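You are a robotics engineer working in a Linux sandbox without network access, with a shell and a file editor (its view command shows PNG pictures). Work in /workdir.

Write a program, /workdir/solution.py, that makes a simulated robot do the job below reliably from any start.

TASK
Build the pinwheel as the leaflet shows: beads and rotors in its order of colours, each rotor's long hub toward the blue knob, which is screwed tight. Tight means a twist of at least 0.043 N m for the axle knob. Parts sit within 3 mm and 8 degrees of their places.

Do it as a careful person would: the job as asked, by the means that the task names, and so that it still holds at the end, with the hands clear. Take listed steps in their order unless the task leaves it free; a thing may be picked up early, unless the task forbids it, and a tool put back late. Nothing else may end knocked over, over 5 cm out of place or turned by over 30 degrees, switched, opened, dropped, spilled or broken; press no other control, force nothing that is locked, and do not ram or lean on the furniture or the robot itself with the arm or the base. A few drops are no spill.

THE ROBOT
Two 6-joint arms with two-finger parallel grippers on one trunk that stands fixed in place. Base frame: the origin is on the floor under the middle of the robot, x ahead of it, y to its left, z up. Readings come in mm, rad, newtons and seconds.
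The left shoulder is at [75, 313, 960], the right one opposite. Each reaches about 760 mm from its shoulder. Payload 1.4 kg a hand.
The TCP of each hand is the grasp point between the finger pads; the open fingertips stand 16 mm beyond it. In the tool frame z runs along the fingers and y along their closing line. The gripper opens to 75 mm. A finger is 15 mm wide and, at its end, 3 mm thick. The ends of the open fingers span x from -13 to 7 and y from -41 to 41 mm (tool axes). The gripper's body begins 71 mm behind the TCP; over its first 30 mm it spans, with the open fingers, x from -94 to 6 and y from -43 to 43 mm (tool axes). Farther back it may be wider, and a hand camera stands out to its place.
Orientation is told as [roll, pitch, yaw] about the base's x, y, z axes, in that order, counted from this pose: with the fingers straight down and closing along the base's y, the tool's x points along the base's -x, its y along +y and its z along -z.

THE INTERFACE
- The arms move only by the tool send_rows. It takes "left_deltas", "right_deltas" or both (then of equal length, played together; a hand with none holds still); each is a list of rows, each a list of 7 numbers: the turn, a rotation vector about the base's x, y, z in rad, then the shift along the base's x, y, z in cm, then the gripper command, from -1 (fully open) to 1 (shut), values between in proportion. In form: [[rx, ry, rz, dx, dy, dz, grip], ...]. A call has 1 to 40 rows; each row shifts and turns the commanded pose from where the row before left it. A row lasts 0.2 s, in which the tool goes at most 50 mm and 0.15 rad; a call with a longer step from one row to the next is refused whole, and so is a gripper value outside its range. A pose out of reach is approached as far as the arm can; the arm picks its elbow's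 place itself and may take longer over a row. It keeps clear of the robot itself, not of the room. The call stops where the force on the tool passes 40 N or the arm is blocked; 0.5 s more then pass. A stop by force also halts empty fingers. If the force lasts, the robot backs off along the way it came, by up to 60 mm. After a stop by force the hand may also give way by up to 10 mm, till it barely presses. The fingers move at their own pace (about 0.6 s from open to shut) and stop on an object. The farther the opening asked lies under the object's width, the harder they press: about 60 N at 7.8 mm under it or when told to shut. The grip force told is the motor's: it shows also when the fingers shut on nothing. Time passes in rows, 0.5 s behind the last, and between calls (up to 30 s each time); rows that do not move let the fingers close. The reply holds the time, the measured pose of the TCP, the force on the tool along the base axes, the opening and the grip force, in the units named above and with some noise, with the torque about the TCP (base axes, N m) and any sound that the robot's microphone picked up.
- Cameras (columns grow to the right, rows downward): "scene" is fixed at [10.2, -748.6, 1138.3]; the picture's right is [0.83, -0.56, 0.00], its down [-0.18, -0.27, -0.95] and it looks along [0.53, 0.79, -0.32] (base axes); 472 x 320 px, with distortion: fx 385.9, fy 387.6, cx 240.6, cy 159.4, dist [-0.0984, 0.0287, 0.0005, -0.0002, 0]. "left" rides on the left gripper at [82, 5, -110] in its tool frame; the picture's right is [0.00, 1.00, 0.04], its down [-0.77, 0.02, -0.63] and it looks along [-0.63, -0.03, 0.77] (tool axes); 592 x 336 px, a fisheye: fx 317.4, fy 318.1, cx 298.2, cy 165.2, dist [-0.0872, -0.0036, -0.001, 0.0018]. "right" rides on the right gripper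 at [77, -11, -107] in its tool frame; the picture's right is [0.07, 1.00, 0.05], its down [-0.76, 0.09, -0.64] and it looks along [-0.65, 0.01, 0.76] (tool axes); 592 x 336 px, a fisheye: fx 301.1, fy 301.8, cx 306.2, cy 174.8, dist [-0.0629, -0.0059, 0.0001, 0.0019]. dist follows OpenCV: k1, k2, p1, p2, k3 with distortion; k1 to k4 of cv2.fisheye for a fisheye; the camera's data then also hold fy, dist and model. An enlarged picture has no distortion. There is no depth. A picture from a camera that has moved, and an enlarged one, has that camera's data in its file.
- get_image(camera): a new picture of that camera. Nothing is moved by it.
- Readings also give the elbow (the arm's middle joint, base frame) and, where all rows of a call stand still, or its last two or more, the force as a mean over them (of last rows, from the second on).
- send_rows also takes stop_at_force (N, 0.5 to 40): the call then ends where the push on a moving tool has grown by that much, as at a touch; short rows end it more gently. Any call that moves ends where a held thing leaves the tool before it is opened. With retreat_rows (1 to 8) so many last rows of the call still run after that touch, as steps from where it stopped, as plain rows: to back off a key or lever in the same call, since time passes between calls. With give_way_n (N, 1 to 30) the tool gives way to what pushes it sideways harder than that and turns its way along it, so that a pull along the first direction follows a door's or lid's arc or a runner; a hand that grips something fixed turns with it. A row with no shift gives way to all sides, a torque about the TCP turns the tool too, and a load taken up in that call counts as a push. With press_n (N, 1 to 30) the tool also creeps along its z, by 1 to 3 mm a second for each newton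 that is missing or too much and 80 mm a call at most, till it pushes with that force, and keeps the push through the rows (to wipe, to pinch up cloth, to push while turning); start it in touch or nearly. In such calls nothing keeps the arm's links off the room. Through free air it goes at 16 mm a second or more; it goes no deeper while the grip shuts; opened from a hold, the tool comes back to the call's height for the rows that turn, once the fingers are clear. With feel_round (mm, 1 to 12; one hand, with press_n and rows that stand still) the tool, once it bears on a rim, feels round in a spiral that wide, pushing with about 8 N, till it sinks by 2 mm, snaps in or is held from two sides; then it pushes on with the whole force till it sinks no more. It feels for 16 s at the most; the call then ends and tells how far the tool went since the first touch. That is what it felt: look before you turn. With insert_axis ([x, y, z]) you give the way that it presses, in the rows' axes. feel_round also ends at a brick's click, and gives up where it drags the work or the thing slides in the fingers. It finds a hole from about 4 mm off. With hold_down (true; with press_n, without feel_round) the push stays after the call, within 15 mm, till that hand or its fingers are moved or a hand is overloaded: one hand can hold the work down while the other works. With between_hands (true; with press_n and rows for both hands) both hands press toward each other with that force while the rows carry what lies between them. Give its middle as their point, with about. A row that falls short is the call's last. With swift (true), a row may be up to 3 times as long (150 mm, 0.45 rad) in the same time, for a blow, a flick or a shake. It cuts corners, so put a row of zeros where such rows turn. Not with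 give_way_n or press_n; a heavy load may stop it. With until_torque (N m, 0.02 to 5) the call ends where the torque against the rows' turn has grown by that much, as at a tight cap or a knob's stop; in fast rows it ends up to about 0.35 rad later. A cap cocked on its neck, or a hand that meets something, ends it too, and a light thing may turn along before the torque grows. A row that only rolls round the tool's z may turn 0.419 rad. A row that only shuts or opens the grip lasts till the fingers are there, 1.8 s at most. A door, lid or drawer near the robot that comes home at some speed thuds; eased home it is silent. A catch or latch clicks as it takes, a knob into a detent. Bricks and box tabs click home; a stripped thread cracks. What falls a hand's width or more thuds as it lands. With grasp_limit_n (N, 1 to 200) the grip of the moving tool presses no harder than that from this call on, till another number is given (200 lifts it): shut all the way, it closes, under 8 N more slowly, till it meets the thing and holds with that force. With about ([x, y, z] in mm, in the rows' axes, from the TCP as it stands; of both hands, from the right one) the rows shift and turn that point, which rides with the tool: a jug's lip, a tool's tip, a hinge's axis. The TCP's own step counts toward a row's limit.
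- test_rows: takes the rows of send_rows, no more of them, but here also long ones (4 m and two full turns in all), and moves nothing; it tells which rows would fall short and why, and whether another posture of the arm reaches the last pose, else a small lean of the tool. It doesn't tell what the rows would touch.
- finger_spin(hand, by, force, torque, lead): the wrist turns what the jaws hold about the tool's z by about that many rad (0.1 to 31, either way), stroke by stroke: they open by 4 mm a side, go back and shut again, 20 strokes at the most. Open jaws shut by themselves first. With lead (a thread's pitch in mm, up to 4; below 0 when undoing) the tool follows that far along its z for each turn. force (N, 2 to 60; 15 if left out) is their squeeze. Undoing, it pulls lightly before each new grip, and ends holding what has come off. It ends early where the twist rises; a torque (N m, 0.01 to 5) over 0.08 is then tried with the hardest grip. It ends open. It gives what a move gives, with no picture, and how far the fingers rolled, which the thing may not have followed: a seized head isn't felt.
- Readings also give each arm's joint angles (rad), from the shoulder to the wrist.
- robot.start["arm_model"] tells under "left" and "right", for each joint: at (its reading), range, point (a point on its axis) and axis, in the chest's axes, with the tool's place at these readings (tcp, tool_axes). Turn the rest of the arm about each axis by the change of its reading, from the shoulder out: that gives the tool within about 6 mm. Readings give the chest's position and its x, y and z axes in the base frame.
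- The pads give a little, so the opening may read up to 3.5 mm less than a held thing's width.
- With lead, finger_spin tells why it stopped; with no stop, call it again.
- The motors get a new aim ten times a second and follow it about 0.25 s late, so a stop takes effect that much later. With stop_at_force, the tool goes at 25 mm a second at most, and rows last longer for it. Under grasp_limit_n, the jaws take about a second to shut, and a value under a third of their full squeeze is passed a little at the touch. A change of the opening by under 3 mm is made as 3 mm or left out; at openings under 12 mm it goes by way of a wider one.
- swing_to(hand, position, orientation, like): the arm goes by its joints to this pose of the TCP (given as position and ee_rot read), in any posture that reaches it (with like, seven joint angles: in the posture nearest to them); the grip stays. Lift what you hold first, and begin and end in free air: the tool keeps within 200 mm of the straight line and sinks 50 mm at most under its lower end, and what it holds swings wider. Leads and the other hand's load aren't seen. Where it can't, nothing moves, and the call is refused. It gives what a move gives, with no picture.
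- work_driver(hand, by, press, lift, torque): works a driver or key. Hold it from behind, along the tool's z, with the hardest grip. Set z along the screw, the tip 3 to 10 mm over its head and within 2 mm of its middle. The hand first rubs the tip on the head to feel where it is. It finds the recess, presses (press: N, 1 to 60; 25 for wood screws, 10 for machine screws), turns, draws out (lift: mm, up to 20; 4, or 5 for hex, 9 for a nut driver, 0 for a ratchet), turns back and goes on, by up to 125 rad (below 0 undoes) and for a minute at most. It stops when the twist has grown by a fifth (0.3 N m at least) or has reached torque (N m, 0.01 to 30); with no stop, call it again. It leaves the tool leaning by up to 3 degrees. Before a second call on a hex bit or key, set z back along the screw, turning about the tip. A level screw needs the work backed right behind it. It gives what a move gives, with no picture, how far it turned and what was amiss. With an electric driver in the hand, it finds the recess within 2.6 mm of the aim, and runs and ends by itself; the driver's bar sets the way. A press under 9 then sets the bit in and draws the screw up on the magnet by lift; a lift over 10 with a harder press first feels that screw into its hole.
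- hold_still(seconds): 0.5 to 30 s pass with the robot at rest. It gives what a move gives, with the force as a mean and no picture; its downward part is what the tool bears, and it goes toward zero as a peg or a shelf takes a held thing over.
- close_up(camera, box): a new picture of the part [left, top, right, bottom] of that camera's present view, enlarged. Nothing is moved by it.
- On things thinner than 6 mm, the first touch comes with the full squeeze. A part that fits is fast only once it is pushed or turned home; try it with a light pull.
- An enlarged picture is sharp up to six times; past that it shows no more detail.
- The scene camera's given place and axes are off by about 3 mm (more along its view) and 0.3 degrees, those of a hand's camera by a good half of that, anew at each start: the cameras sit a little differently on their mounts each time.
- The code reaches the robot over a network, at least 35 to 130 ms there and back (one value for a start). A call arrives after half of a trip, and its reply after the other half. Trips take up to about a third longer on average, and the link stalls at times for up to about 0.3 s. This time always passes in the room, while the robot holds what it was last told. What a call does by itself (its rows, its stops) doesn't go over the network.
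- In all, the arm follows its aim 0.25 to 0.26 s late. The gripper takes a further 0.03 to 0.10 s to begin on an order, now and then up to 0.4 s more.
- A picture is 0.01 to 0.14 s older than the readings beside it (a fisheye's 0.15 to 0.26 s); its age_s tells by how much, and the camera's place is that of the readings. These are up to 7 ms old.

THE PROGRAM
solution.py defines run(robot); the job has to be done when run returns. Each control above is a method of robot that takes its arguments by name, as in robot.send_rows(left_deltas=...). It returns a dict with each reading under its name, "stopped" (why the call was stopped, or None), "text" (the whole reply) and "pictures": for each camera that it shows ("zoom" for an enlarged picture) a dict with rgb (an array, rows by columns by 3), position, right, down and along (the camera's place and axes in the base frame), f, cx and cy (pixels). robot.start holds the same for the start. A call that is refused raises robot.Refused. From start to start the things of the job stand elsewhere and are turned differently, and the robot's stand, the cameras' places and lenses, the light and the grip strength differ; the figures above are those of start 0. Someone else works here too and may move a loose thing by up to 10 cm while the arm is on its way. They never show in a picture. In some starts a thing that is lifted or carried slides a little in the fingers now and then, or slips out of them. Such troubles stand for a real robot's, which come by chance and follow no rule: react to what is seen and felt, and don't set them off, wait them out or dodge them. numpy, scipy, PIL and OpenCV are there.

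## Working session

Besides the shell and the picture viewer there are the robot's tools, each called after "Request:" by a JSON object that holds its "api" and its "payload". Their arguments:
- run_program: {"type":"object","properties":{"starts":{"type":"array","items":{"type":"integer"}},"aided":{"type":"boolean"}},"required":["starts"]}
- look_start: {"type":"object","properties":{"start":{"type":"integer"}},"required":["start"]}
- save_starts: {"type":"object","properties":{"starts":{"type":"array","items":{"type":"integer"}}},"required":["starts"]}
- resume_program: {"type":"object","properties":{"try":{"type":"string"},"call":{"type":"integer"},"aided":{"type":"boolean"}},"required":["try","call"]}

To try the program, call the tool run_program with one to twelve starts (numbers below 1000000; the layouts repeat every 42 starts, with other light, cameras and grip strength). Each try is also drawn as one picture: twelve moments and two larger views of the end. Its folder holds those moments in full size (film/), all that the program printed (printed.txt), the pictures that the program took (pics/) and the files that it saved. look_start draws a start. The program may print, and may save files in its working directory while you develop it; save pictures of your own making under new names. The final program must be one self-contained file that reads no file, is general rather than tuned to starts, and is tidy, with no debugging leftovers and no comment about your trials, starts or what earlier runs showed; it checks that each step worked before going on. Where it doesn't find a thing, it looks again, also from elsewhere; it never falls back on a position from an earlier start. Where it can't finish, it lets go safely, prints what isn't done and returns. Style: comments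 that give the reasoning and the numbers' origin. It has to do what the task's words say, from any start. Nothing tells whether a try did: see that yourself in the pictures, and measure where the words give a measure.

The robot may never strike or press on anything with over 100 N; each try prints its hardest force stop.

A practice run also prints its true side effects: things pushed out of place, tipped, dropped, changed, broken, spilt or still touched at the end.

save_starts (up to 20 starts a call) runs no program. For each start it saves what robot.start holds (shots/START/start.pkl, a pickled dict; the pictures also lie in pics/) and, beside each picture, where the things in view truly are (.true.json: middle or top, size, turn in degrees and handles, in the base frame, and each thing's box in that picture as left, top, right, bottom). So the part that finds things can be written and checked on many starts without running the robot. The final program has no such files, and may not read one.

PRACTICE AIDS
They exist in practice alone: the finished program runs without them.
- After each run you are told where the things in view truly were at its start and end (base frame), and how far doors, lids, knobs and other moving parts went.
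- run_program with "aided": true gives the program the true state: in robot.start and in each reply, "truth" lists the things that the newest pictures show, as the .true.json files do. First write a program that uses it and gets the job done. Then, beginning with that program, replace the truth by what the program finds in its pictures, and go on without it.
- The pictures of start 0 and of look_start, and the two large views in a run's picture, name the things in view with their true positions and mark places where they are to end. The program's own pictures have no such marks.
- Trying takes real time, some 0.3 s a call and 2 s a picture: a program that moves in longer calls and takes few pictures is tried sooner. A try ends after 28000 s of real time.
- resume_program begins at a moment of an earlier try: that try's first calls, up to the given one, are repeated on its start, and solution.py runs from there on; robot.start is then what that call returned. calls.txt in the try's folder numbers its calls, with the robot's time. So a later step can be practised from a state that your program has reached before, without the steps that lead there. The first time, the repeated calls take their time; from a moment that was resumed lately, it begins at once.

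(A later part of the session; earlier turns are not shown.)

```bash
cd /workdir && cat src/e_arm.py src/f_room.py
```

```text
# ---------------------------------------------------------------- an arm
# Link lengths and joint ranges are those of robot.start["arm_model"]. The joints here are the
# turn of the base, three pitches, and the wrist's swing and roll, counted alike for both arms.

LOW = np.array([-2.5, -1.535, 0.3, -1.535, -1.535, -2.059])
HIGH = np.array([2.5, 2.059, 3.054, 1.535, 1.535, 2.059])
SHOULDER, UPPER_ARM, FOREARM, KNUCKLE = (20, 0, 40.9), (0, 0, 264), (245, 0, 60), (74, 0, 0)
TOOL = Pose(rot(Y, np.pi / 2), (166.2, 0, -44.1))   # in the frame of the roll joint

# Measured with the cameras, per joint: how far a link bends under its load (rad per N m), the
# play of the gears, and how far friction keeps the motor behind its aim (rad).
SAG = np.array([0, 0.55, 1.1, 4.5, 14, 0]) / 1000
PLAY = np.array([2.6, 1, 0, 0.7, 1.3, 1]) / 1000
LAG = np.array([0.7, 3.5, 3.5, 14, 11, 11]) / 1000
STIFFNESS = np.array([400, 350, 500, 10.5, 10.5, 10.5])     # N m per rad between aim and motor, from the force readings
MOST_LAG = 12   # mm; a free tool rests up to 9 mm off its aim

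# The finger on the +y side, from its pad outwards, as measured with the other hand's camera.
FINGER = np.array([(6.5, 0, 16), (-6, 0, 16), (6.5, 3, 16), (-6, 3, 16), (6.5, 22, -49), (6.5, 0, -66), (6.5, 22, -66),
                   (-75, 0, -52), (-75, 22, -52), (-92, 0, -66), (-92, 22, -66)])

FELL_SHORT = "it fell short"


def links(q):
    """Frames of the upper arm, forearm, knuckle and tool, from the arm's base."""
    q = np.asarray(q, float)
    upper = Pose(rot(Z, q[..., 0])) @ Pose(rot(Y, q[..., 1]), SHOULDER)
    fore = upper @ Pose(rot(Y, q[..., 2] - np.pi / 2), UPPER_ARM)
    knuckle = fore @ Pose(rot(Y, q[..., 3]), FOREARM)
    return upper, fore, knuckle, knuckle @ Pose(rot(Z, q[..., 4]) @ rot(X, q[..., 5]), KNUCKLE) @ TOOL


def joints_for(tool):
    """The inverse of links, with the elbow up; out of reach, the elbow comes out straight."""
    wrist = tool @ TOOL.inv()
    yaw = heading(wrist.p)
    wrist = Pose(rot(Z, -yaw)) @ wrist
    pitch = np.arctan2(-wrist.x[..., 2], wrist.x[..., 0])
    r = wrist.p[..., 0] - SHOULDER[0] - KNUCKLE[0] * np.cos(pitch)
    z = wrist.p[..., 2] - SHOULDER[2] + KNUCKLE[0] * np.sin(pitch)
    a, b = norm(UPPER_ARM), norm(FOREARM)
    bend = np.arccos(np.clip((r * r + z * z - a * a - b * b) / (2 * a * b), -1, 1))
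    shoulder = np.arctan2(r, z) - np.arctan2(b * np.sin(bend), a + b * np.cos(bend))
    elbow = bend + np.arctan2(FOREARM[2], FOREARM[0])
    return np.stack([yaw, shoulder, elbow, wrap(pitch - shoulder - elbow + np.pi / 2),
                     np.arcsin(np.clip(wrist.x[..., 1], -1, 1)), np.arctan2(-wrist.z[..., 1], wrist.y[..., 1])], -1)


def sag(q):
    """How far the arm's own weight bends each joint; masses (kg) are estimates for such an arm."""
    upper, fore, knuckle, tool = links(q)
    wrist = knuckle(KNUCKLE)
    masses = (1.47, (upper.p + fore.p) / 2), (0.98, (fore.p + knuckle.p) / 2), (0.87, knuckle((64, 0, 0))), \
        (0.6, tool((-44, 0, -85)))
    axes = (upper.p, upper.y), (fore.p, upper.y), (knuckle.p, upper.y), (wrist, knuckle.z)
    load = np.zeros(np.shape(q))
    for j, (point, axis) in enumerate(axes):
        load[..., j + 1] = sum(dot(np.cross(at - point, -9.81e-3 * mass * Z), axis) for mass, at in masses[j:])
    return SAG * load


def rod(a, b, radius, n):
    return np.c_[np.linspace(a, b, n), np.linspace(*np.broadcast_to(radius, 2), n)]


class Arm:
    """One arm. Poses and joints are true ones, as far as the calibration knows them, unless
    they are called read or aimed: those are in the robot's own, uncorrected terms."""
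    thuds = 0   # how often something has been heard to fall

    def __init__(self, robot, side):
        start, model = robot.start, robot.start["arm_model"][side]
        chest = Pose(np.transpose(start["chest axes"]), start["chest position"])
        self.robot, self.side = robot, side
        self.stand = Pose(p=chest(model["point"][0]))
        self.outward = np.sign(self.stand.p[1])
        self.rest = np.array([0, 0, 1.5, 1.3, 0, 0])    # hand high over the table's edge
        self.lens = View(start["pictures"][side])
        tool = chest @ Pose(rot(rotvec(np.transpose(model["tool_axes"]))), model["tcp"])
        self.told_mount = tool.inv() @ self.lens.told
        self.read = self.aim = joints_for(self.stand.inv() @ tool)
        self.slack = np.zeros(6)    # on which side of its play each gear lies, -1 to 1
        self.bias = np.zeros(6)     # what the motors lack on top of LAG
        self.load = np.zeros(6)     # the joints' torques in a push, N m
        self.opening = self.width = start[side + "_gripper_width"]
        self.held = self.grasp = None   # the thing in the fingers, and its pose in the tool's frame
        self.trail = []             # the last postures that it has passed
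        self.set_errors(np.zeros(17))

    def set_errors(self, errors):
        self.base = self.stand.nudged(errors[:6])
        self.mount = self.told_mount.nudged(errors[6:12])
        self.offset = np.r_[0, errors[12:]]

    def true(self, read, slack):
        return read + self.offset + sag(read) - PLAY * slack

    def tool(self, q):
        return self.base @ links(q)[3]

    def joints(self, tool):
        return joints_for(self.base.inv() @ tool)

    def levers(self, q, point):
        """How a point of the tool's frame moves with each joint, mm per rad."""
        moved = self.tool(q + 1e-4 * np.eye(7, 6, -1))(point)
        return (moved[1:] - moved[0]) / 1e-4

    def leeway(self, q):
        """How far the joint nearest to an end of its range is from it."""
        return np.minimum(q - self.offset - LOW, HIGH - q + self.offset).min(-1)

    q = property(lambda self: self.true(self.read, self.slack) - SAG * self.load)
    pose = property(lambda self: self.tool(self.q))

    # ------------------------------------------------------------ its body

    def balls(self, q, width, load=None):
        """Balls (x, y, z, radius) that cover the arm; load is points that ride with the tool."""
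        upper, fore, knuckle, tool = (self.base @ link for link in links(q))
        finger = np.vstack([rod((4.5, 1.7, 14), (-5, 1.7, 14), 2, 4), rod((3.5, 2.7, 7), (-10, 2.7, 7), 3, 4),
                            rod((2, 4.5, -3), (-17, 4.5, -3), 5, 3), rod((0, 7, -18), (-29, 7, -18), 8, 3),
                            rod((-2, 11, -36), (-44, 11, -36), 12, 3), rod((-4, 14, -60), (-82, 14, -60), 15, 5)])
        finger[:, 1] += width / 2
        plate = np.c_[corners((-76, -36, -80), (-12, 36, -80))[::2], np.full(4, 22)]
        plate = np.vstack([plate, rod((-80, 0, -80), (-8, 0, -80), 17, 2)])
        hand = np.vstack([finger, finger * [1, -1, 1, 1], plate, rod((-44, 0, -102), (-44, 0, -170), (42, 36), 3),
                          rod((0, 0, -118), self.mount.p - 8 * self.mount.z, (12, 20), 5)]
                         + ([] if load is None else [np.c_[load, np.zeros(len(load))]]))
        parts = ((tool, hand), (knuckle, np.array([(0, 0, 0, 48), (40, 0, 45, 38), (74, 0, 60, 42)])),
                 (fore, np.vstack([(0, 0, 0, 55), rod((50, 0, 58), (200, 0, 60), 40, 4)])),
                 (upper, rod((0, 0, 150), (0, 0, 210), 45, 2)))
        return np.concatenate([frame(b[:, :3]) for frame, b in parts], -2), np.concatenate([b[:, 3] for _, b in parts])

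    def screens(self, tool):
        """The fingers and the hand, as solids that block a view."""
        finger = FINGER + Y * self.width / 2
        bodies = finger, finger * [1, -1, 1], corners((-94, -45, -85), (6, 45, -66)), drum(30, -190, -85) - 44 * X
        return [hull(tool(body)) for body in bodies]

    def bulk(self):
        """What blocks the other camera's view: the hand, and this camera on its bracket."""
        camera, root = self.mount(corners((-13, -13, -24), (13, 13, 2))), corners((0, -5, -123), (5, 5, -113))
        return self.screens(self.pose) + [hull(self.pose(np.vstack([camera, root])))]

    # ------------------------------------------------------------ moving

    def take(self, reply):
        tool = Pose(Rotation.from_euler("xyz", reply[self.side + "_ee_rot"]).as_matrix() @ rot(Y, np.pi),
                    reply[self.side + "_position"])
        read = joints_for(self.stand.inv() @ tool)
        self.slack = np.clip(self.slack + (read - self.read) / 0.004, -1, 1)
        self.read, self.width = read, reply[self.side + "_gripper_width"]
        self.moment, self.posture = np.array(reply[self.side + "_moment"]), list(reply[self.side + "_joint angles"])
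        Arm.thuds += "thud" in reply["text"]
        if self.held:
            self.held.pose = self.pose @ self.grasp

    def free_joints(self):
        """Rows don't move an arm that has been pushed past the end of a joint's range; a swing does."""
        self.aim = np.clip(self.aim, LOW + 0.01, HIGH - 0.01)
        tool = self.stand @ links(self.aim)[3]
        angles = Rotation.from_matrix(tool.R @ rot(Y, np.pi)).as_euler("xyz")
        self.take(self.robot.swing_to(hand=self.side, position=tool.p.tolist(), orientation=angles.tolist(), like=self.posture))

    def send(self, aims, **options):
        """One row for each set of aimed joints. Tells why the robot stopped, if it did."""
        if np.maximum(LOW - self.aim, self.aim - HIGH).max() > 0.01:
            self.free_joints()
        poses = links(np.vstack([self.aim, np.clip(aims, LOW, HIGH)]))[3]
        poses.p = poses.p.round(1)  # the robot rounds each shift so, and the errors would add up
        steps = poses[:-1].step_to(poses[1:])
        rows = np.c_[steps[:, 3:], steps[:, :3] / 10, np.full(len(steps), np.clip(1 - self.opening / 37.5, -1, 1))]
        for i in range(0, len(rows), 40):
            reply = self.robot.send_rows(**{self.side + "_deltas": rows[i:i + 40].tolist()}, **options)
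            self.take(reply)
            stopped = reply["stopped"] or (FELL_SHORT if "out of reach" in reply["text"] else None)
            # After either the robot mostly aims at where it is.
            self.aim = self.read if stopped else np.clip(aims[:i + 40][-1], LOW, HIGH)
            if self.held and self.width < self.held.width - 7:
                thing, self.held = self.held, None
                raise Lost(f"the {thing} slipped out of the fingers")
            if stopped:
                return stopped

    def follow(self, path, pace=1.0, free=True, **options):
        """Along a path of joints, eased in and out, at that share of the top speed. Each motor is
        aimed ahead by its friction; free moves tell how well that worked."""
        path = np.vstack([self.q, path])
        path = np.vstack([np.linspace(a, b, 12, endpoint=False) for a, b in zip(path, path[1:])] + [path[-1]])
        tool = links(path)[3]
        steps = tool[:-1].step_to(tool[1:])
        rows = np.max([norm(steps[:, :3]) / 36, norm(steps[:, 3:]) / 0.1, np.abs(np.diff(path, axis=0)).max(1) / 0.1], 0)
        time = np.r_[0, np.cumsum(rows + 1e-9)] / pace
        speed = np.r_[0.3, 0.7, np.ones(int(time[-1]) - 1), 0.7, 0.3] if time[-1] > 2 else np.ones(int(time[-1]) + 1)
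        at = np.r_[0, np.cumsum(speed)] / speed.sum() * time[-1]
        path = np.transpose([np.interp(at, time, joint) for joint in path.T])
        wanted = path - self.offset - sag(path - self.offset)
        aims, way, slack = [], np.zeros(6), self.slack
        for before, after in zip(wanted, wanted[1:]):
            way = np.clip(way + (after - before) / 0.002, -1, 1)
            slack = np.clip(slack + (after - before) / (0.004 - PLAY), -1, 1)
            aims.append(after + PLAY * slack + LAG * way + self.bias)
        self.load = np.zeros(6)
        stopped = self.send(self.eased(aims), **options)
        if free and not stopped:
            self.bias += 0.3 * np.clip(wanted[-1] + PLAY * slack - self.read, -0.02, 0.02)
            if norm(links(self.aim)[3].p - links(self.read)[3].p) > MOST_LAG:   # so the robot aims elsewhere
                self.aim, self.bias = self.read + LAG * way, np.zeros(6)
        return stopped

    def eased(self, aims):
        """After a hard push the aim lies far from the arm; this leads back to it in short rows."""
        n = int(np.abs(aims[0] - self.aim).sum() / 0.08)
        return np.vstack([np.linspace(self.aim, aims[0], n + 2)[1:-1], aims])

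    def slide(self, tool, pace=0.3, free=True, **options):
        """In a straight line to this pose."""
        pose = self.pose
        return self.follow(self.joints(pose.stepped(np.outer(np.arange(1, 7) / 6, pose.step_to(tool)))), pace, free, **options)

    def nudge(self, point, to, pace=0.2, free=True, **options):
        """Takes a point of the tool's frame to a place by the three big joints alone: the wrist's
        joints stick and slip, so they are best left standing in fine work."""
        q = self.q
        for _ in range(3):
            q[:3] += np.linalg.solve(self.levers(q, point)[:3].T, to - self.tool(q)(point))
        return self.follow(q, pace, free, **options)

    def creep(self, point, shifts):
        """Like nudge, but by a row for each shift from the present aim, so that the friction stays
        taken up as it is."""
        steps = np.linalg.solve(self.levers(self.q, point)[:3].T, shifts.T).T
        return self.send(self.aim + np.c_[steps, 0 * steps])

    def settle(self, tool, point=(0, 0, 0), within=1.0, turn=1.2 * DEG):
        for _ in range(6):
            if norm(self.pose.step_to(tool)[3:]) > turn:
                self.slide(tool)
                turn *= 1.3
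            elif norm(self.pose(point) - tool(point)) > within:
                self.nudge(point, tool(point))
            else:
                break

    def lean(self, tool, point, force):
        """Aims each motor beyond this pose by what it takes to put that force on the point. Just
        aiming deeper would fold the soft wrist instead."""
        q = self.joints(tool)
        self.load = self.levers(q, point) @ force / 1000
        bend = self.load / STIFFNESS
        aim = q - (self.q - self.read) + bend + LAG * np.tanh(bend / LAG) + self.bias
        return self.send(np.linspace(self.aim, aim, int(np.abs(aim - self.aim).sum() / 0.04) + 3)[1:])

    def grip(self, opening, **options):
        self.opening = opening
        self.send([self.aim], **options)

    # ------------------------------------------------------------ its camera

    def sees(self, points, margin):
        """Which of these points, in its camera's axes, are in the picture and not behind its own fingers."""
        inside = self.lens.inside(self.lens.project(points, Pose()), margin)
        return inside & ~Solids(self.screens(self.mount.inv())).hide(np.zeros(3), points)

    def picture(self, around=None, margin=6):
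        """The whole view, or a close-up that takes in the given points."""
        time.sleep(0.4)     # pictures are up to 0.26 s old, and must show the arm at rest
        if around is None:
            view = View(self.robot.get_image(camera=self.side)["pictures"][self.side])
        else:
            u = self.lens.project(around, self.pose @ self.mount)
            # Close-ups are square, and six times is as sharp as they get.
            half = np.clip(np.ptp(u, axis=0).max() / 2 + margin, self.lens.size[0] / 12, self.lens.size[1] / 2)
            middle = np.clip((u.min(0) + u.max(0)) / 2, half, self.lens.size - half)
            box = np.rint(np.r_[middle - half, middle + half]).astype(int).tolist()
            view = View(self.robot.close_up(camera=self.side, box=box)["pictures"]["zoom"])
        view.arm, view.slack = self, self.slack
        view.read = joints_for(self.stand.inv() @ view.told @ self.told_mount.inv())
        self.place(view)
        return view

    def place(self, view):
        tool = self.tool(self.true(view.read, view.slack))
        view.pose, view.screens = tool @ self.mount, self.screens(tool)


# ---------------------------------------------------------------- keeping clear

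class Room:
    """The two arms and all that is known to stand round them."""

    def __init__(self, robot):
        self.left, self.right = self.arms = Arm(robot, "left"), Arm(robot, "right")
        self.unknown = []   # space in which things may be that we don't know of
        self.table = 0.0    # its height
        self.things = []
        self.built = []     # those of the things that make up the pinwheel so far

    def other(self, arm):
        return self.left if arm is self.right else self.right

    def holder(self):
        return next((arm for arm in self.arms if arm.held), None)

    def move_built(self, part, pose):
        """Gives a part of the pinwheel its new pose; the parts that came after it go along."""
        move, part.pose = pose @ part.pose.inv(), pose
        for thing in self.built[self.built.index(part) + 1:]:
            thing.pose = move @ thing.pose

    def frame(self):
        """The robot's own beam, mast and shoulders, as the cameras show them."""
        middle = (self.left.stand.p + self.right.stand.p) / 2
        return ([hull(middle + corners((-160, -450, -900), (102, 450, -62))), hull(middle + corners((-190, -60, -70), (-72, 60, 800)))]
                + [hull(arm.base(drum(55, -65, 80))) for arm in self.arms])

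    def all(self, kind):
        return [thing for thing in self.things if isinstance(thing, kind)]

    def floor(self, points):
        """The height of the table or tray under the points."""
        return self.table + Tray.floor * np.any([tray.holds(points) for tray in self.all(Tray)], 0)

    def layer(self, height):
        """The table and all that is up to so high over it, as a solid."""
        return hull(corners((150, -2000, -50), (2000, 2000, self.table + height)))

    def elbow_room(self, arm):
        """How far from the robot's middle its side is surely free of walls. The table reaches at
        least 580 mm to either side of the foot, and a little beyond whatever lies on it."""
        return max((arm.outward * t.pose.p[1] + (580 if isinstance(t, Foot) else 90) for t in self.things), default=600)

    def fixtures(self):
        walls = [hull(corners((-900, self.elbow_room(arm), 0), (2000, 2000, 2000)) * [1, arm.outward, 1]) for arm in self.arms]
        # The table is put a little low, so that fingertips right over it still count as clear.
        return self.frame() + walls + [self.layer(-7)]

    def bodies(self, without):
        return [solid for thing in self.things if thing not in without for solid in thing.solids()]

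    def solids(self, without=()):
        return self.fixtures() + self.bodies(without)

    def gauges(self, arm, without=(), width=None):
        """A function that tells how clear of each kind of obstacle the arm is at given joints. With a
        width, it is for close work with the fingers that far apart; without, it is for travel as things
        are now, and also minds the load, the other arm and, as the fourth kind, the unknown."""
        travel, other = width is None, self.other(arm)
        kinds = self.fixtures(), self.bodies((arm.held, *without)), self.unknown if travel else []
        kinds = [Solids(kind) for kind in kinds if kind]
        theirs, their_radii = other.balls(other.q, other.width)
        load = outline_points(arm.held, arm.grasp) if travel and arm.held else None

        def clearances(q):
            balls, radii = arm.balls(q, arm.width if travel else width, load)
            gaps = [kind.distance(balls) for kind in kinds]
            if travel:
                apart = in_chunks(lambda some: (cdist(some, theirs) - their_radii).min(1), 2000, balls.reshape(-1, 3))
                gaps.insert(0, apart.reshape(balls.shape[:-1]))
            return (np.array(gaps) - radii).min(-1)
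        return clearances

    def gauge(self, arm, without=(), width=None):
        """The same for the nearest obstacle of any kind."""
        clearances = self.gauges(arm, without, width)
        return lambda q: clearances(q).min(0)

    def route(self, arm, goal, margin):
        """Joints to pass on the way to the goal: straight, or by postures drawn at random. Near an end
        that lies close to some kind of obstacle, the margin to that kind alone is let down."""
        clearances, start = self.gauges(arm), arm.q
        ends = np.array([start, goal])
        at_ends, end_places = clearances(ends), arm.tool(ends).p
        if arm.leeway(goal) < 0 or at_ends[:3, 1].min() < -8:
            raise NoWay(f"the {arm.side} arm can't take that pose")
        least = np.minimum(0.7 * at_ends, at_ends - 2)[:, None]

        def clear(a, b):
            a, b = np.broadcast_arrays(a, b)
            left = np.arange(len(a))
            for shares in ([0.5], [0.1, 0.25, 0.75, 0.9], np.linspace(0.01, 0.99, int(norm(b - a).max() / 0.04) + 2)):
                if len(left):
                    q = (a[left, None] + np.reshape(shares, (-1, 1)) * (b - a)[left, None]).reshape(-1, 6)
                    need = (least + 0.1 * norm(arm.tool(q).p[:, None] - end_places)).min(2)
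                    left = left[(clearances(q) > np.minimum(need, 0.8 * margin)).all(0).reshape(len(left), -1).all(1)]
                    left = left if len(shares) == 1 else left[:30]
            return left

        def length(path):
            return norm(np.diff(path, axis=0)).sum()

        if len(clear([start], [goal])):
            return [goal]
        out, back = trees = [[start]], [[goal]]     # clear paths from either end
        for via in arm.trail[::-1]:                 # the way that it came in by may be the only way out
            out += [out[-1] + [via] for _ in clear(out[-1][-1:], [via])]
        for wide in (0.25, 0.4, 0.7, 0.3, 0.7, 0.5, 0.7):
            vias = start + np.clip(RANDOM.uniform(-0.3, 1.3, (400, 1)), 0, 1) * (goal - start)
            vias += wide * RANDOM.normal([0, -0.6, -0.4, 0, 0, 0], [0.6, 0.7, 0.7, 1, 0.7, 0.7], vias.shape)
            vias = vias[(clearances(vias).min(0) > margin) & (arm.leeway(vias) > 0.05)]
            vias = vias[np.argsort(norm(vias - start) + norm(vias - goal))]
            for tree in trees if len(vias) else ():
                tips = np.array([path[-1] for path in tree])
                nearest = (cdist(vias, tips) + [length(path) / 2 for path in tree]).argmin(1)
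                tree += [tree[nearest[i]] + [vias[i]] for i in clear(tips[nearest], vias)]
            pairs = sorted(itertools.product(out, back), key=lambda two: norm(two[0][-1] - two[1][-1]))[:900]
            pairs.sort(key=lambda two: length(two[0] + two[1][::-1]))
            for i in clear([a[-1] for a, _ in pairs], [b[-1] for _, b in pairs]):
                return pairs[i][0][1:] + pairs[i][1][::-1]
        raise NoWay(f"no clear way for the {arm.side} arm")

    def go(self, arm, goal, margin=20):
        """Rows fall short where the robot finds the arm too near itself. A step into the open frees it."""
        for _ in range(4):
            if np.abs(goal - arm.q).max() < 0.03:
                return
            path = self.route(arm, goal, margin)
            arm.trail = arm.trail[-10:] + path
            stopped = arm.follow(path, 0.8 if arm.held else 1.0)
            if stopped != FELL_SHORT:
                break
            there, steps = np.abs(goal - arm.q).max() < 0.05, RANDOM.normal(arm.q, 0.015, (300, 6))
            arm.follow(steps[self.gauge(arm)(steps).argmax()], 0.4)
            if there:
                return
        if stopped:
            raise (NoWay if stopped == FELL_SHORT else Trouble)(f"the {arm.side} arm was stopped: {stopped}")

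    def rest(self):
        """The arm that is nearer to its rest goes first, and so makes way for the other."""
        for arm in sorted(self.arms, key=lambda arm: abs(arm.q[0] - arm.rest[0])):
            self.go(arm, arm.rest)

    def make_way(self, arm):
        """This arm may have narrowed the gap that the other one came through."""
        other = self.other(arm)
        if self.go_to_first(other, [other.rest]) is None:
            if not arm.held:
                self.go_to_first(arm, [arm.rest], 10)
            self.go(other, other.rest, 7)

    def go_to_first(self, arm, goals, margin=20):
        """To the first of a few goals that there is a way to; tells which, or None."""
        for i, goal in enumerate(goals[:4]):
            try:
                self.go(arm, goal, margin)
                return i
            except NoWay:
                continue

    def viewpoints(self, arm, points, ways, distances, without=()):
        """Joints at which the arm's camera sees all the points from those ways and distances,
        with the indices of the ways that they belong to."""
        n, middle = len(ways), (points.min(0) + points.max(0)) / 2
        # The fingers fill the lower half of the picture, so the points go into the upper one.
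        spot = unit(np.c_[RANDOM.uniform(-0.45, 0.45, n), RANDOM.uniform(-0.4, 0.05, n), np.ones(n)])
        camera = Pose(rot(ways, RANDOM.uniform(-np.pi, np.pi, n)) @ turn_onto(spot, -ways), middle + ways * distances[:, None])
        q = arm.joints(camera @ arm.mount.inv())
        i = np.flatnonzero((arm.leeway(q) > 0.06) & (q[:, 2] > 55 * DEG))
        i = i[arm.sees(camera[i].inv()(points), 12).all(1)]
        other = self.other(arm)
        i = i[~Solids(self.solids(without) + other.bulk()).hide(camera.p[i, None], points).any(1)]
        return q[i], i

    def look_from(self, arm, points, way, cone, distance, without=(), margin=20):
        """Takes the camera to where it sees the points from about this way and distance, if it can.
        It strays by up to three times the cone's angle, and goes farther off, where it has to."""
        n = 8000
        stray, farther = 3 * RANDOM.uniform(size=n) ** 1.5, RANDOM.uniform(size=n) ** 2
        ways = turned(rot(unit(np.cross(way, RANDOM.normal(size=(n, 3)))), cone * stray), unit(way))
        q, i = self.viewpoints(arm, points, ways, distance * (1 + 1.5 * farther), without)
        q = q[np.argsort(0.6 * norm(q - arm.q) + stray[i] ** 2 + 3 * farther[i])[:600]]
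        return len(q) > 0 and self.go_to_first(arm, q[self.gauge(arm)(q) > margin], margin) is not None

    def picture(self, arm, around=None, without=(), margin=6):
        view, other = arm.picture(around, margin), self.other(arm)
        view.screens += other.bulk() + self.bodies(without)
        return view


def outline_points(thing, pose):
    """A thing's corners, and points between them on its long sides."""
    points = thing.points(Pose())
    middle = points.mean(0)
    shares = np.linspace(1, 0, int(norm(points - middle).max() / 15) + 1, endpoint=False)
    return pose(np.vstack([middle + share * (points - middle) for share in shares]))
```

```bash
cd /workdir && sed -n 1,16p src/i_join.py && sed -n 88,400p src/i_join.py
```

```text
# ---------------------------------------------------------------- joining two parts
# The arm alone gets a part to within 2 to 5 mm of its place. So the other hand's camera looks
# at the part and its host from two sides, and the part's grasp is corrected by what it sees.

def sightlines(room, eye, face, sights, without):
    """Joints, ways and distances from which the camera sees a face. sights are the least and the
    greatest sine of its angle over the face."""
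    n = 6000
    ways = turned(face.R, direction(RANDOM.uniform(-np.pi, np.pi, n), np.arcsin(RANDOM.uniform(*sights, n))))
    far = 150 + 320 * RANDOM.uniform(size=n) ** 2
    q, i = room.viewpoints(eye, face(np.vstack([corners((-6, -6, 0.5), (6, 6, 10)), -4 * Z])), ways, far, without)
    return q, ways[i], far[i]



    def measure(self):
        """A large correction moves the wrist, with errors of its own, and so calls for another look."""
        for _ in range(3):
            fits = self.study(self.host.standing_spread)
            if Arm.thuds > self.thuds and isinstance(self.room.built[-1], (Spacer, Rotor)):
                raise Fallen(f"the {self.room.built[-1]} has fallen off the axle")
            if not fits:
                raise Trouble(f"the {self.thing} isn't seen at the {self.host}")
            step = self.thing.pose.step_to(fits[1].pose)
            self.room.move_built(self.host, fits[0].pose)
            self.thing.pose = fits[1].pose
            self.arm.grasp = self.arm.pose.inv() @ self.thing.pose
            if self.arm.leeway(self.arm.joints(self.tool(np.array([-10, 15])))).min() < 0:
                raise Trouble(f"the {self.thing} has turned too far in the fingers")
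            if norm(step[:3]) < 7 and norm(step[3:]) < 4 * DEG:
                return
            self.stand_off()
        raise Trouble(f"the looks at the {self.thing} don't agree")

    def glance(self):
        """Where the thing is against the mouth, which it may be pushing aside. One view mostly does."""
        views = [view.amended(None, -self.squint) for view in self.pictures()]
        fits = self.read(views, self.sway, 0) or self.study(self.sway)
        if fits:
            return (self.host.mouth(fits[0].pose) @ self.spin).inv()(fits[1].pose.p)

    def mouth_now(self):
        views = [view.amended(self.thing, -self.squint) for view in self.pictures()]
        fits, pushed = [self.host.fit(views, self.sway)], copy.copy(self.host)
        if isinstance(pushed, Block):   # a part that sticks on the axle shoves and tilts the whole pinwheel
            for push in 8, 16:
                pushed.pose = self.host.pose.shifted(-push * self.goal.z)
                fits.append(pushed.fit(views, (2.5, 2, 1, 0.01, 0.03, 0.02)))
        return self.host.mouth(max(fits, key=lambda fit: fit.score).pose)

    def is_on(self, depth):
        """A part that rides on the rim is off the middle, and only seems a little deep. One that is
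        well on may be hidden, but then the arm's readings tell its place well enough."""
        at = self.glance() if depth < 5 else self.mouth_now().inv()(self.thing.pose.p)
        return at is not None and norm(at[:2]) < 8 and -at[2] > max(depth, 0.3 + 0.5 * norm(at[:2]))

    def stand_off(self):
        """Leaves a gap before the mouth that the camera can look into past thing and fingertips."""
        tool = self.tool(min(-9, self.arm.grasp.inv()(FINGER[:2])[:, 2].min() - 12))
        self.arm.slide(tool, 0.08, False)   # slowly, so that a tilted host doesn't fall back with a jolt
        self.arm.settle(tool, self.arm.grasp.p, 2.5)

    def run_up(self, bite):
        """Each move ends about 0.7 mm off at random. Steps that all go the same way share the same
        friction, so their misses can be averaged. On the level axle, a touch tips the pinwheel up
        and folds the wrist down; a part that comes a little high is helped on by that."""
        arm, point, axis = self.arm, self.arm.grasp.p, self.goal.z
        marks = self.goal.p - np.outer([-15, -10, -7, -4.5, -2, bite], axis) + 0.8 * self.up
        arm.settle(self.tool(-7), point, 5)
        arm.nudge(point, marks[0])
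        arm.nudge(point, marks[1])
        for here, there, share in zip(marks[1:], marks[2:], (0.5, 0.4, 0.3, 0.25)):
            step = there - here + share * (here - self.thing.pose.p)
            arm.creep(point, np.linspace(0, step, int(norm(step) / 1.5) + 2)[1:])

    def stir(self, point, radii):
        """Takes a point of the tool round the axis, in circles that pass through these radii."""
        turns = np.arange(1, 8 * len(radii) + 9) / 8
        circles = direction(2 * np.pi * turns) * np.interp(turns, range(len(radii) + 2), [0, *radii, 0])[:, None]
        self.arm.creep(point, turned(self.goal.R, circles))

    def coax(self, depth):
        """Whether the thing is that deep, if need be after stirring it off a rim or shoulder. The
        host goes along for the first 3 mm or so."""
        if self.is_on(depth):
            return True
        self.stir(self.arm.grasp.p, (2.7, 4.1, 5.5))
        return self.is_on(depth)

    def enter(self, least, go_on):
        """Just in, which does no harm if it misses; then go_on takes it so deep that there is no doubt."""
        for _ in range(10):
            self.measure()
            self.run_up(3.5)
            if self.coax(least) and go_on():
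                return
            self.stand_off()
        raise Trouble(f"the {self.thing} doesn't go onto the {self.host}")

    def seek(self, eye, depth, spread):
        """The thing's fit at about that depth, or somewhat short of it, if it is seen there."""
        room, thing = self.room, self.thing
        places = [self.goal.shifted((short - depth) * self.goal.z) for short in (0, 2.5 * spread)]
        focus = np.vstack([place(thing.pose.inv()(thing.focus())) for place in places])
        thing.pose = places[0]
        top = thing.pose @ Pose(p=thing.height * thing.scale * Z)

        def read(views):
            sought = thing.plugged()
            for sought.pose in places:
                fit = sought.fit(views, (2.5, 2.5, spread, *thing.held_spread[3:]), 0.6)
                if thing.is_seen(fit, views):
                    return fit

        room.make_way(eye)
        return from_two_sides(room, eye, top, (0.25, 0.85), focus, [thing, self.host],
                              lambda: [room.picture(eye, focus, [thing], 15)], read)

    def inspect(self, depth, spread, least):
        """Whether the thing really sits at least that deep, now that it is free of the fingers.
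        If it doesn't seem to, the whole pinwheel may just have been moved."""
        fit = None
        for eye in self.arm, self.eye, self.arm:
            fit = self.seek(eye, depth, spread) or fit
            if fit:
                self.thing.pose = fit.pose
                if self.depth > least:
                    return True
            follow_foot(self.room)
        if not fit:
            raise Lost(f"the {self.thing} isn't seen on the {self.host}")
        return False

    def complete(self, depth):
        """Tells whether the thing got that deep."""
        try:
            self.room.go(self.arm, self.arm.joints(self.tool(-25)))
            self.stand_off()
            self.put_on(depth)
        except Trouble:
            at = self.goal.inv()(self.thing.pose.p)
            if norm(at[:2]) > 10 or at[2] > 25:
                raise
            if at[2] > 0:   # otherwise it is on its host, and safest left there
                self.arm.slide(self.tool(-25))
                raise
        return self.leave(depth)


class Threading(Joint):
    """A loose part. It is slid on as far as the hand can go; its weight or the next part does the rest."""
    WELL_ON, PAST_STEP = 18, 14.5   # the axle's thread ends 10.5 mm deep, in a step of 0.5 mm

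    def rock(self):
        """Tilts the thing to every side in turn: 3 degrees lift its bore's edge over the step, and
        8 would jam it. Stirring would only take the loosely standing pinwheel along."""
        sides = direction(np.arange(9) * 45 * DEG)
        tools = self.tool(self.WELL_ON, np.multiply.outer(np.linspace(0, 6 * DEG, 5), sides))
        q = self.arm.joints(tools)
        self.arm.follow([*q[self.last_free(tools, self.thing.width), range(len(sides))], q[0, 0]], 0.3, False)

    def go_on(self):
        self.arm.slide(self.tool(self.WELL_ON), 0.1, False)
        if self.is_on(self.PAST_STEP):
            return True
        self.rock()
        return self.is_on(self.PAST_STEP)

    def put_on(self, depth):
        self.enter(1.2, self.go_on)
        self.room.make_way(self.arm)
        # The axle gives way upward only, and least near the block, where a short part would bind.
        tools = self.tool(np.linspace(self.depth, min(depth, 7 * self.thing.height), 40)).shifted(self.up)
        self.arm.slide(tools[self.last_free(tools, self.thing.width + 2 * MARGIN)], 0.2, False)

    def leave(self, depth):
        """A bead has to drop home. A part on the axle only has to leave room for the next to get on."""
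        drops, left_at = self.goal.z[2] > 0.9, self.depth
        let_go(self.arm, self.thing, (20 + left_at) * self.goal.z)
        home = self.inspect(depth, 5, depth - 5) if drops else self.inspect(left_at, 5, self.thing.height + 4)
        self.host.bare = max(self.depth / Thing.scale - self.thing.height, 11)
        self.thing.pose = self.goal.shifted(-depth * self.goal.z)
        return home


class Seating(Joint):
    """A close-fitting square part. From 8 mm on it stands by itself, and mostly drops home when let go."""

    def push(self, depth, most):
        """Pushes a newton harder whenever the thing hardly moves, until it stands still at that
        depth. A square part wedges when the hand is a hair to one side; wiggling frees it."""
        arm, force, stalls = self.arm, 2, 0
        while stalls < 3 and force <= most:
            was = self.depth
            if arm.lean(self.tool(min(was + 1, depth)), arm.grasp.p, -force * self.goal.z):
                break
            if self.depth < min(was + 1.5, depth - 2) and force > 3:
                self.stir(8 * Z, (2.5, 2.5))
            if self.depth < was + 1.5:
                force, stalls = force + 1, stalls + (self.depth > depth - 2)
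        arm.lean(self.tool(min(self.depth, depth)), arm.grasp.p, 0 * Z)

    def put_on(self, depth):
        def go_on():
            self.room.make_way(self.arm)
            self.push(depth, 8)
            return self.depth > 8

        self.enter(0.6, go_on)

    def leave(self, depth):
        arm, thing = self.arm, self.thing
        for most in 8, 12, 16, None:
            let_go(arm, thing, -35 * arm.pose.z)
            home = self.inspect(depth, 2.5, depth - 2.5)
            if home or not most:
                return home
            self.room.make_way(arm)
            seize(self.room, arm, thing, arm.grasp.inv(), -35 * (thing.pose @ arm.grasp.inv()).z)
            self.push(depth, most)


class Screwing(Joint):
    """The knob on the axle's thread. Angles count clockwise from the spin that it came in."""
    PITCH, CATCH = 1.0, 3.5     # the thread's pitch, and the depth at which it begins
    TURNS = 4, 12   # it has 4.6 turns, and takes more as the pads slip
    # The twist asked for is 0.043 N m, and readings scatter by 0.015. With this grip the pads slip
    # at about 0.15 N m, a third of what would tip the pinwheel over.
    TWIST, SQUEEZE = 0.06, 10
    TRIAL = 12 * DEG    # enough to take up the give of wrist and pinwheel
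    tight = False

    twist = property(lambda self: self.arm.moment @ self.goal.z)
    angle = property(lambda self: -heading((self.goal.inv() @ self.thing.pose).x))

    def arc(self):
        """How far the hand can turn to either side."""
        angles = np.outer(np.arange(0, 120, 5) * DEG, [-1, 1])
        tools = self.tool(np.array([[-7], [self.CATCH]]), -np.multiply.outer(angles[:, None], Z))
        return angles[self.last_free(tools, self.thing.width + 2 * MARGIN + 3, 0.06).min(0), [0, 1]]

    def turn(self, start, end, depth, pace, free=False, **options):
        tools = self.tool(depth, -np.outer(np.linspace(start, end, 12), Z))
        return self.arm.follow(self.arm.joints(tools), pace, free, **options)

    def drawn_along(self, before):
        """How far the last spacer and hub have come toward the knob since that picture."""
        after, axis = self.pictures()[0], self.goal.z
        plane = np.array([axis, unit(np.cross(axis, self.goal.p - after.pose.p))])
        patch = self.goal.p + np.mgrid[-28:-7, -9:10].reshape(2, -1).T @ plane
        shifts = np.mgrid[-8:16:0.5, -6:6.5:0.5].reshape(2, -1).T
        moved = patch + (shifts @ plane)[:, None]
        shown = self.eye.sees(before.pose.inv()(patch), 0) & self.eye.sees(after.pose.inv()(moved), 0)
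        change = colour_axes(after.sample(after.project(moved))) - colour_axes(before.sample(before.project(patch)))
        return shifts[(((norm(change[..., 1:]) * shown).sum(1) + 5) / (shown.sum(1) + 5)).argmin(), 0]

    def engage(self):
        """Sets the knob on with a turn, and tries it with a light pull. That has to draw the axle
        along by more than the 5.5 mm of play that the stick has. Gives the angle that it is left at."""
        for _ in range(10):
            self.measure()
            before = self.pictures()[0]
            self.run_up(self.CATCH)
            self.coax(1.2)
            on = min(self.arc()[1], Knob.stroke[1])
            self.turn(0, on, self.CATCH, 0.4)
            for pull in 7, 11:
                self.turn(on, on, -pull, 0.06)
                if self.drawn_along(before) > 6.5:
                    self.turn(on, on, self.CATCH, 0.06)
                    return on
            self.turn(on, 0, -12, 0.6)  # well clear, since a mere touch might make it catch unnoticed
            self.stand_off()
        raise Trouble("the knob doesn't catch the thread")

    def release(self):
        self.arm.grip(self.thing.width + 2 * MARGIN + 3)
        self.arm.grasp = Pose(self.arm.grasp.R, (-3, 0, 5) - 7 * self.arm.grasp.z)  # in the middle of the pads from now on

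    def resistance(self, angle, depth):
        """The twist that the knob withstands: the reading after a little more turning, less that
        after the same move with open fingers, which is the wrist's own friction."""
        self.turn(angle, angle + self.TRIAL, depth, 0.3)
        gripping = self.twist
        self.release()
        self.turn(angle + self.TRIAL, angle, depth, 0.6)
        self.turn(angle, angle + self.TRIAL, depth, 0.3)
        return gripping - self.twist

    def put_on(self, seat):
        """Stroke by stroke, until the knob has withstood the twist three times running. One such
        reading in twenty comes from the wrist's friction alone."""
        angle, turns, withstood = self.engage(), 0.0, 0
        self.room.make_way(self.arm)
        start, end = self.arc() - (0, self.TRIAL)
        self.release()
        for _ in range(int(self.TURNS[1] * 2 * np.pi / max(end - start, self.TRIAL))):
            depth = min(self.CATCH + self.PITCH * turns, seat)
            self.turn(angle, start, depth, 1.0, True)
            self.arm.grip(0, grasp_limit_n=self.SQUEEZE)
            stopped = self.turn(start, start + self.TRIAL if withstood else end, depth, 0.9, until_torque=self.TWIST + 0.01)
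            angle = np.clip(self.angle, start, end)
            turns += (angle - start) / (2 * np.pi)
            if stopped or turns > self.TURNS[0]:
                withstood = withstood + 1 if self.resistance(angle, depth) > self.TWIST else 0
            else:
                withstood = 0
                self.release()
            self.tight = withstood == 3
            if self.tight:
                break

    def leave(self, seat):
        let_go(self.arm, self.thing, 25 * self.goal.z)
        return self.inspect(seat, 5, seat - 6) and self.tight  # the pull leaves the stick leaning by up to its play
```

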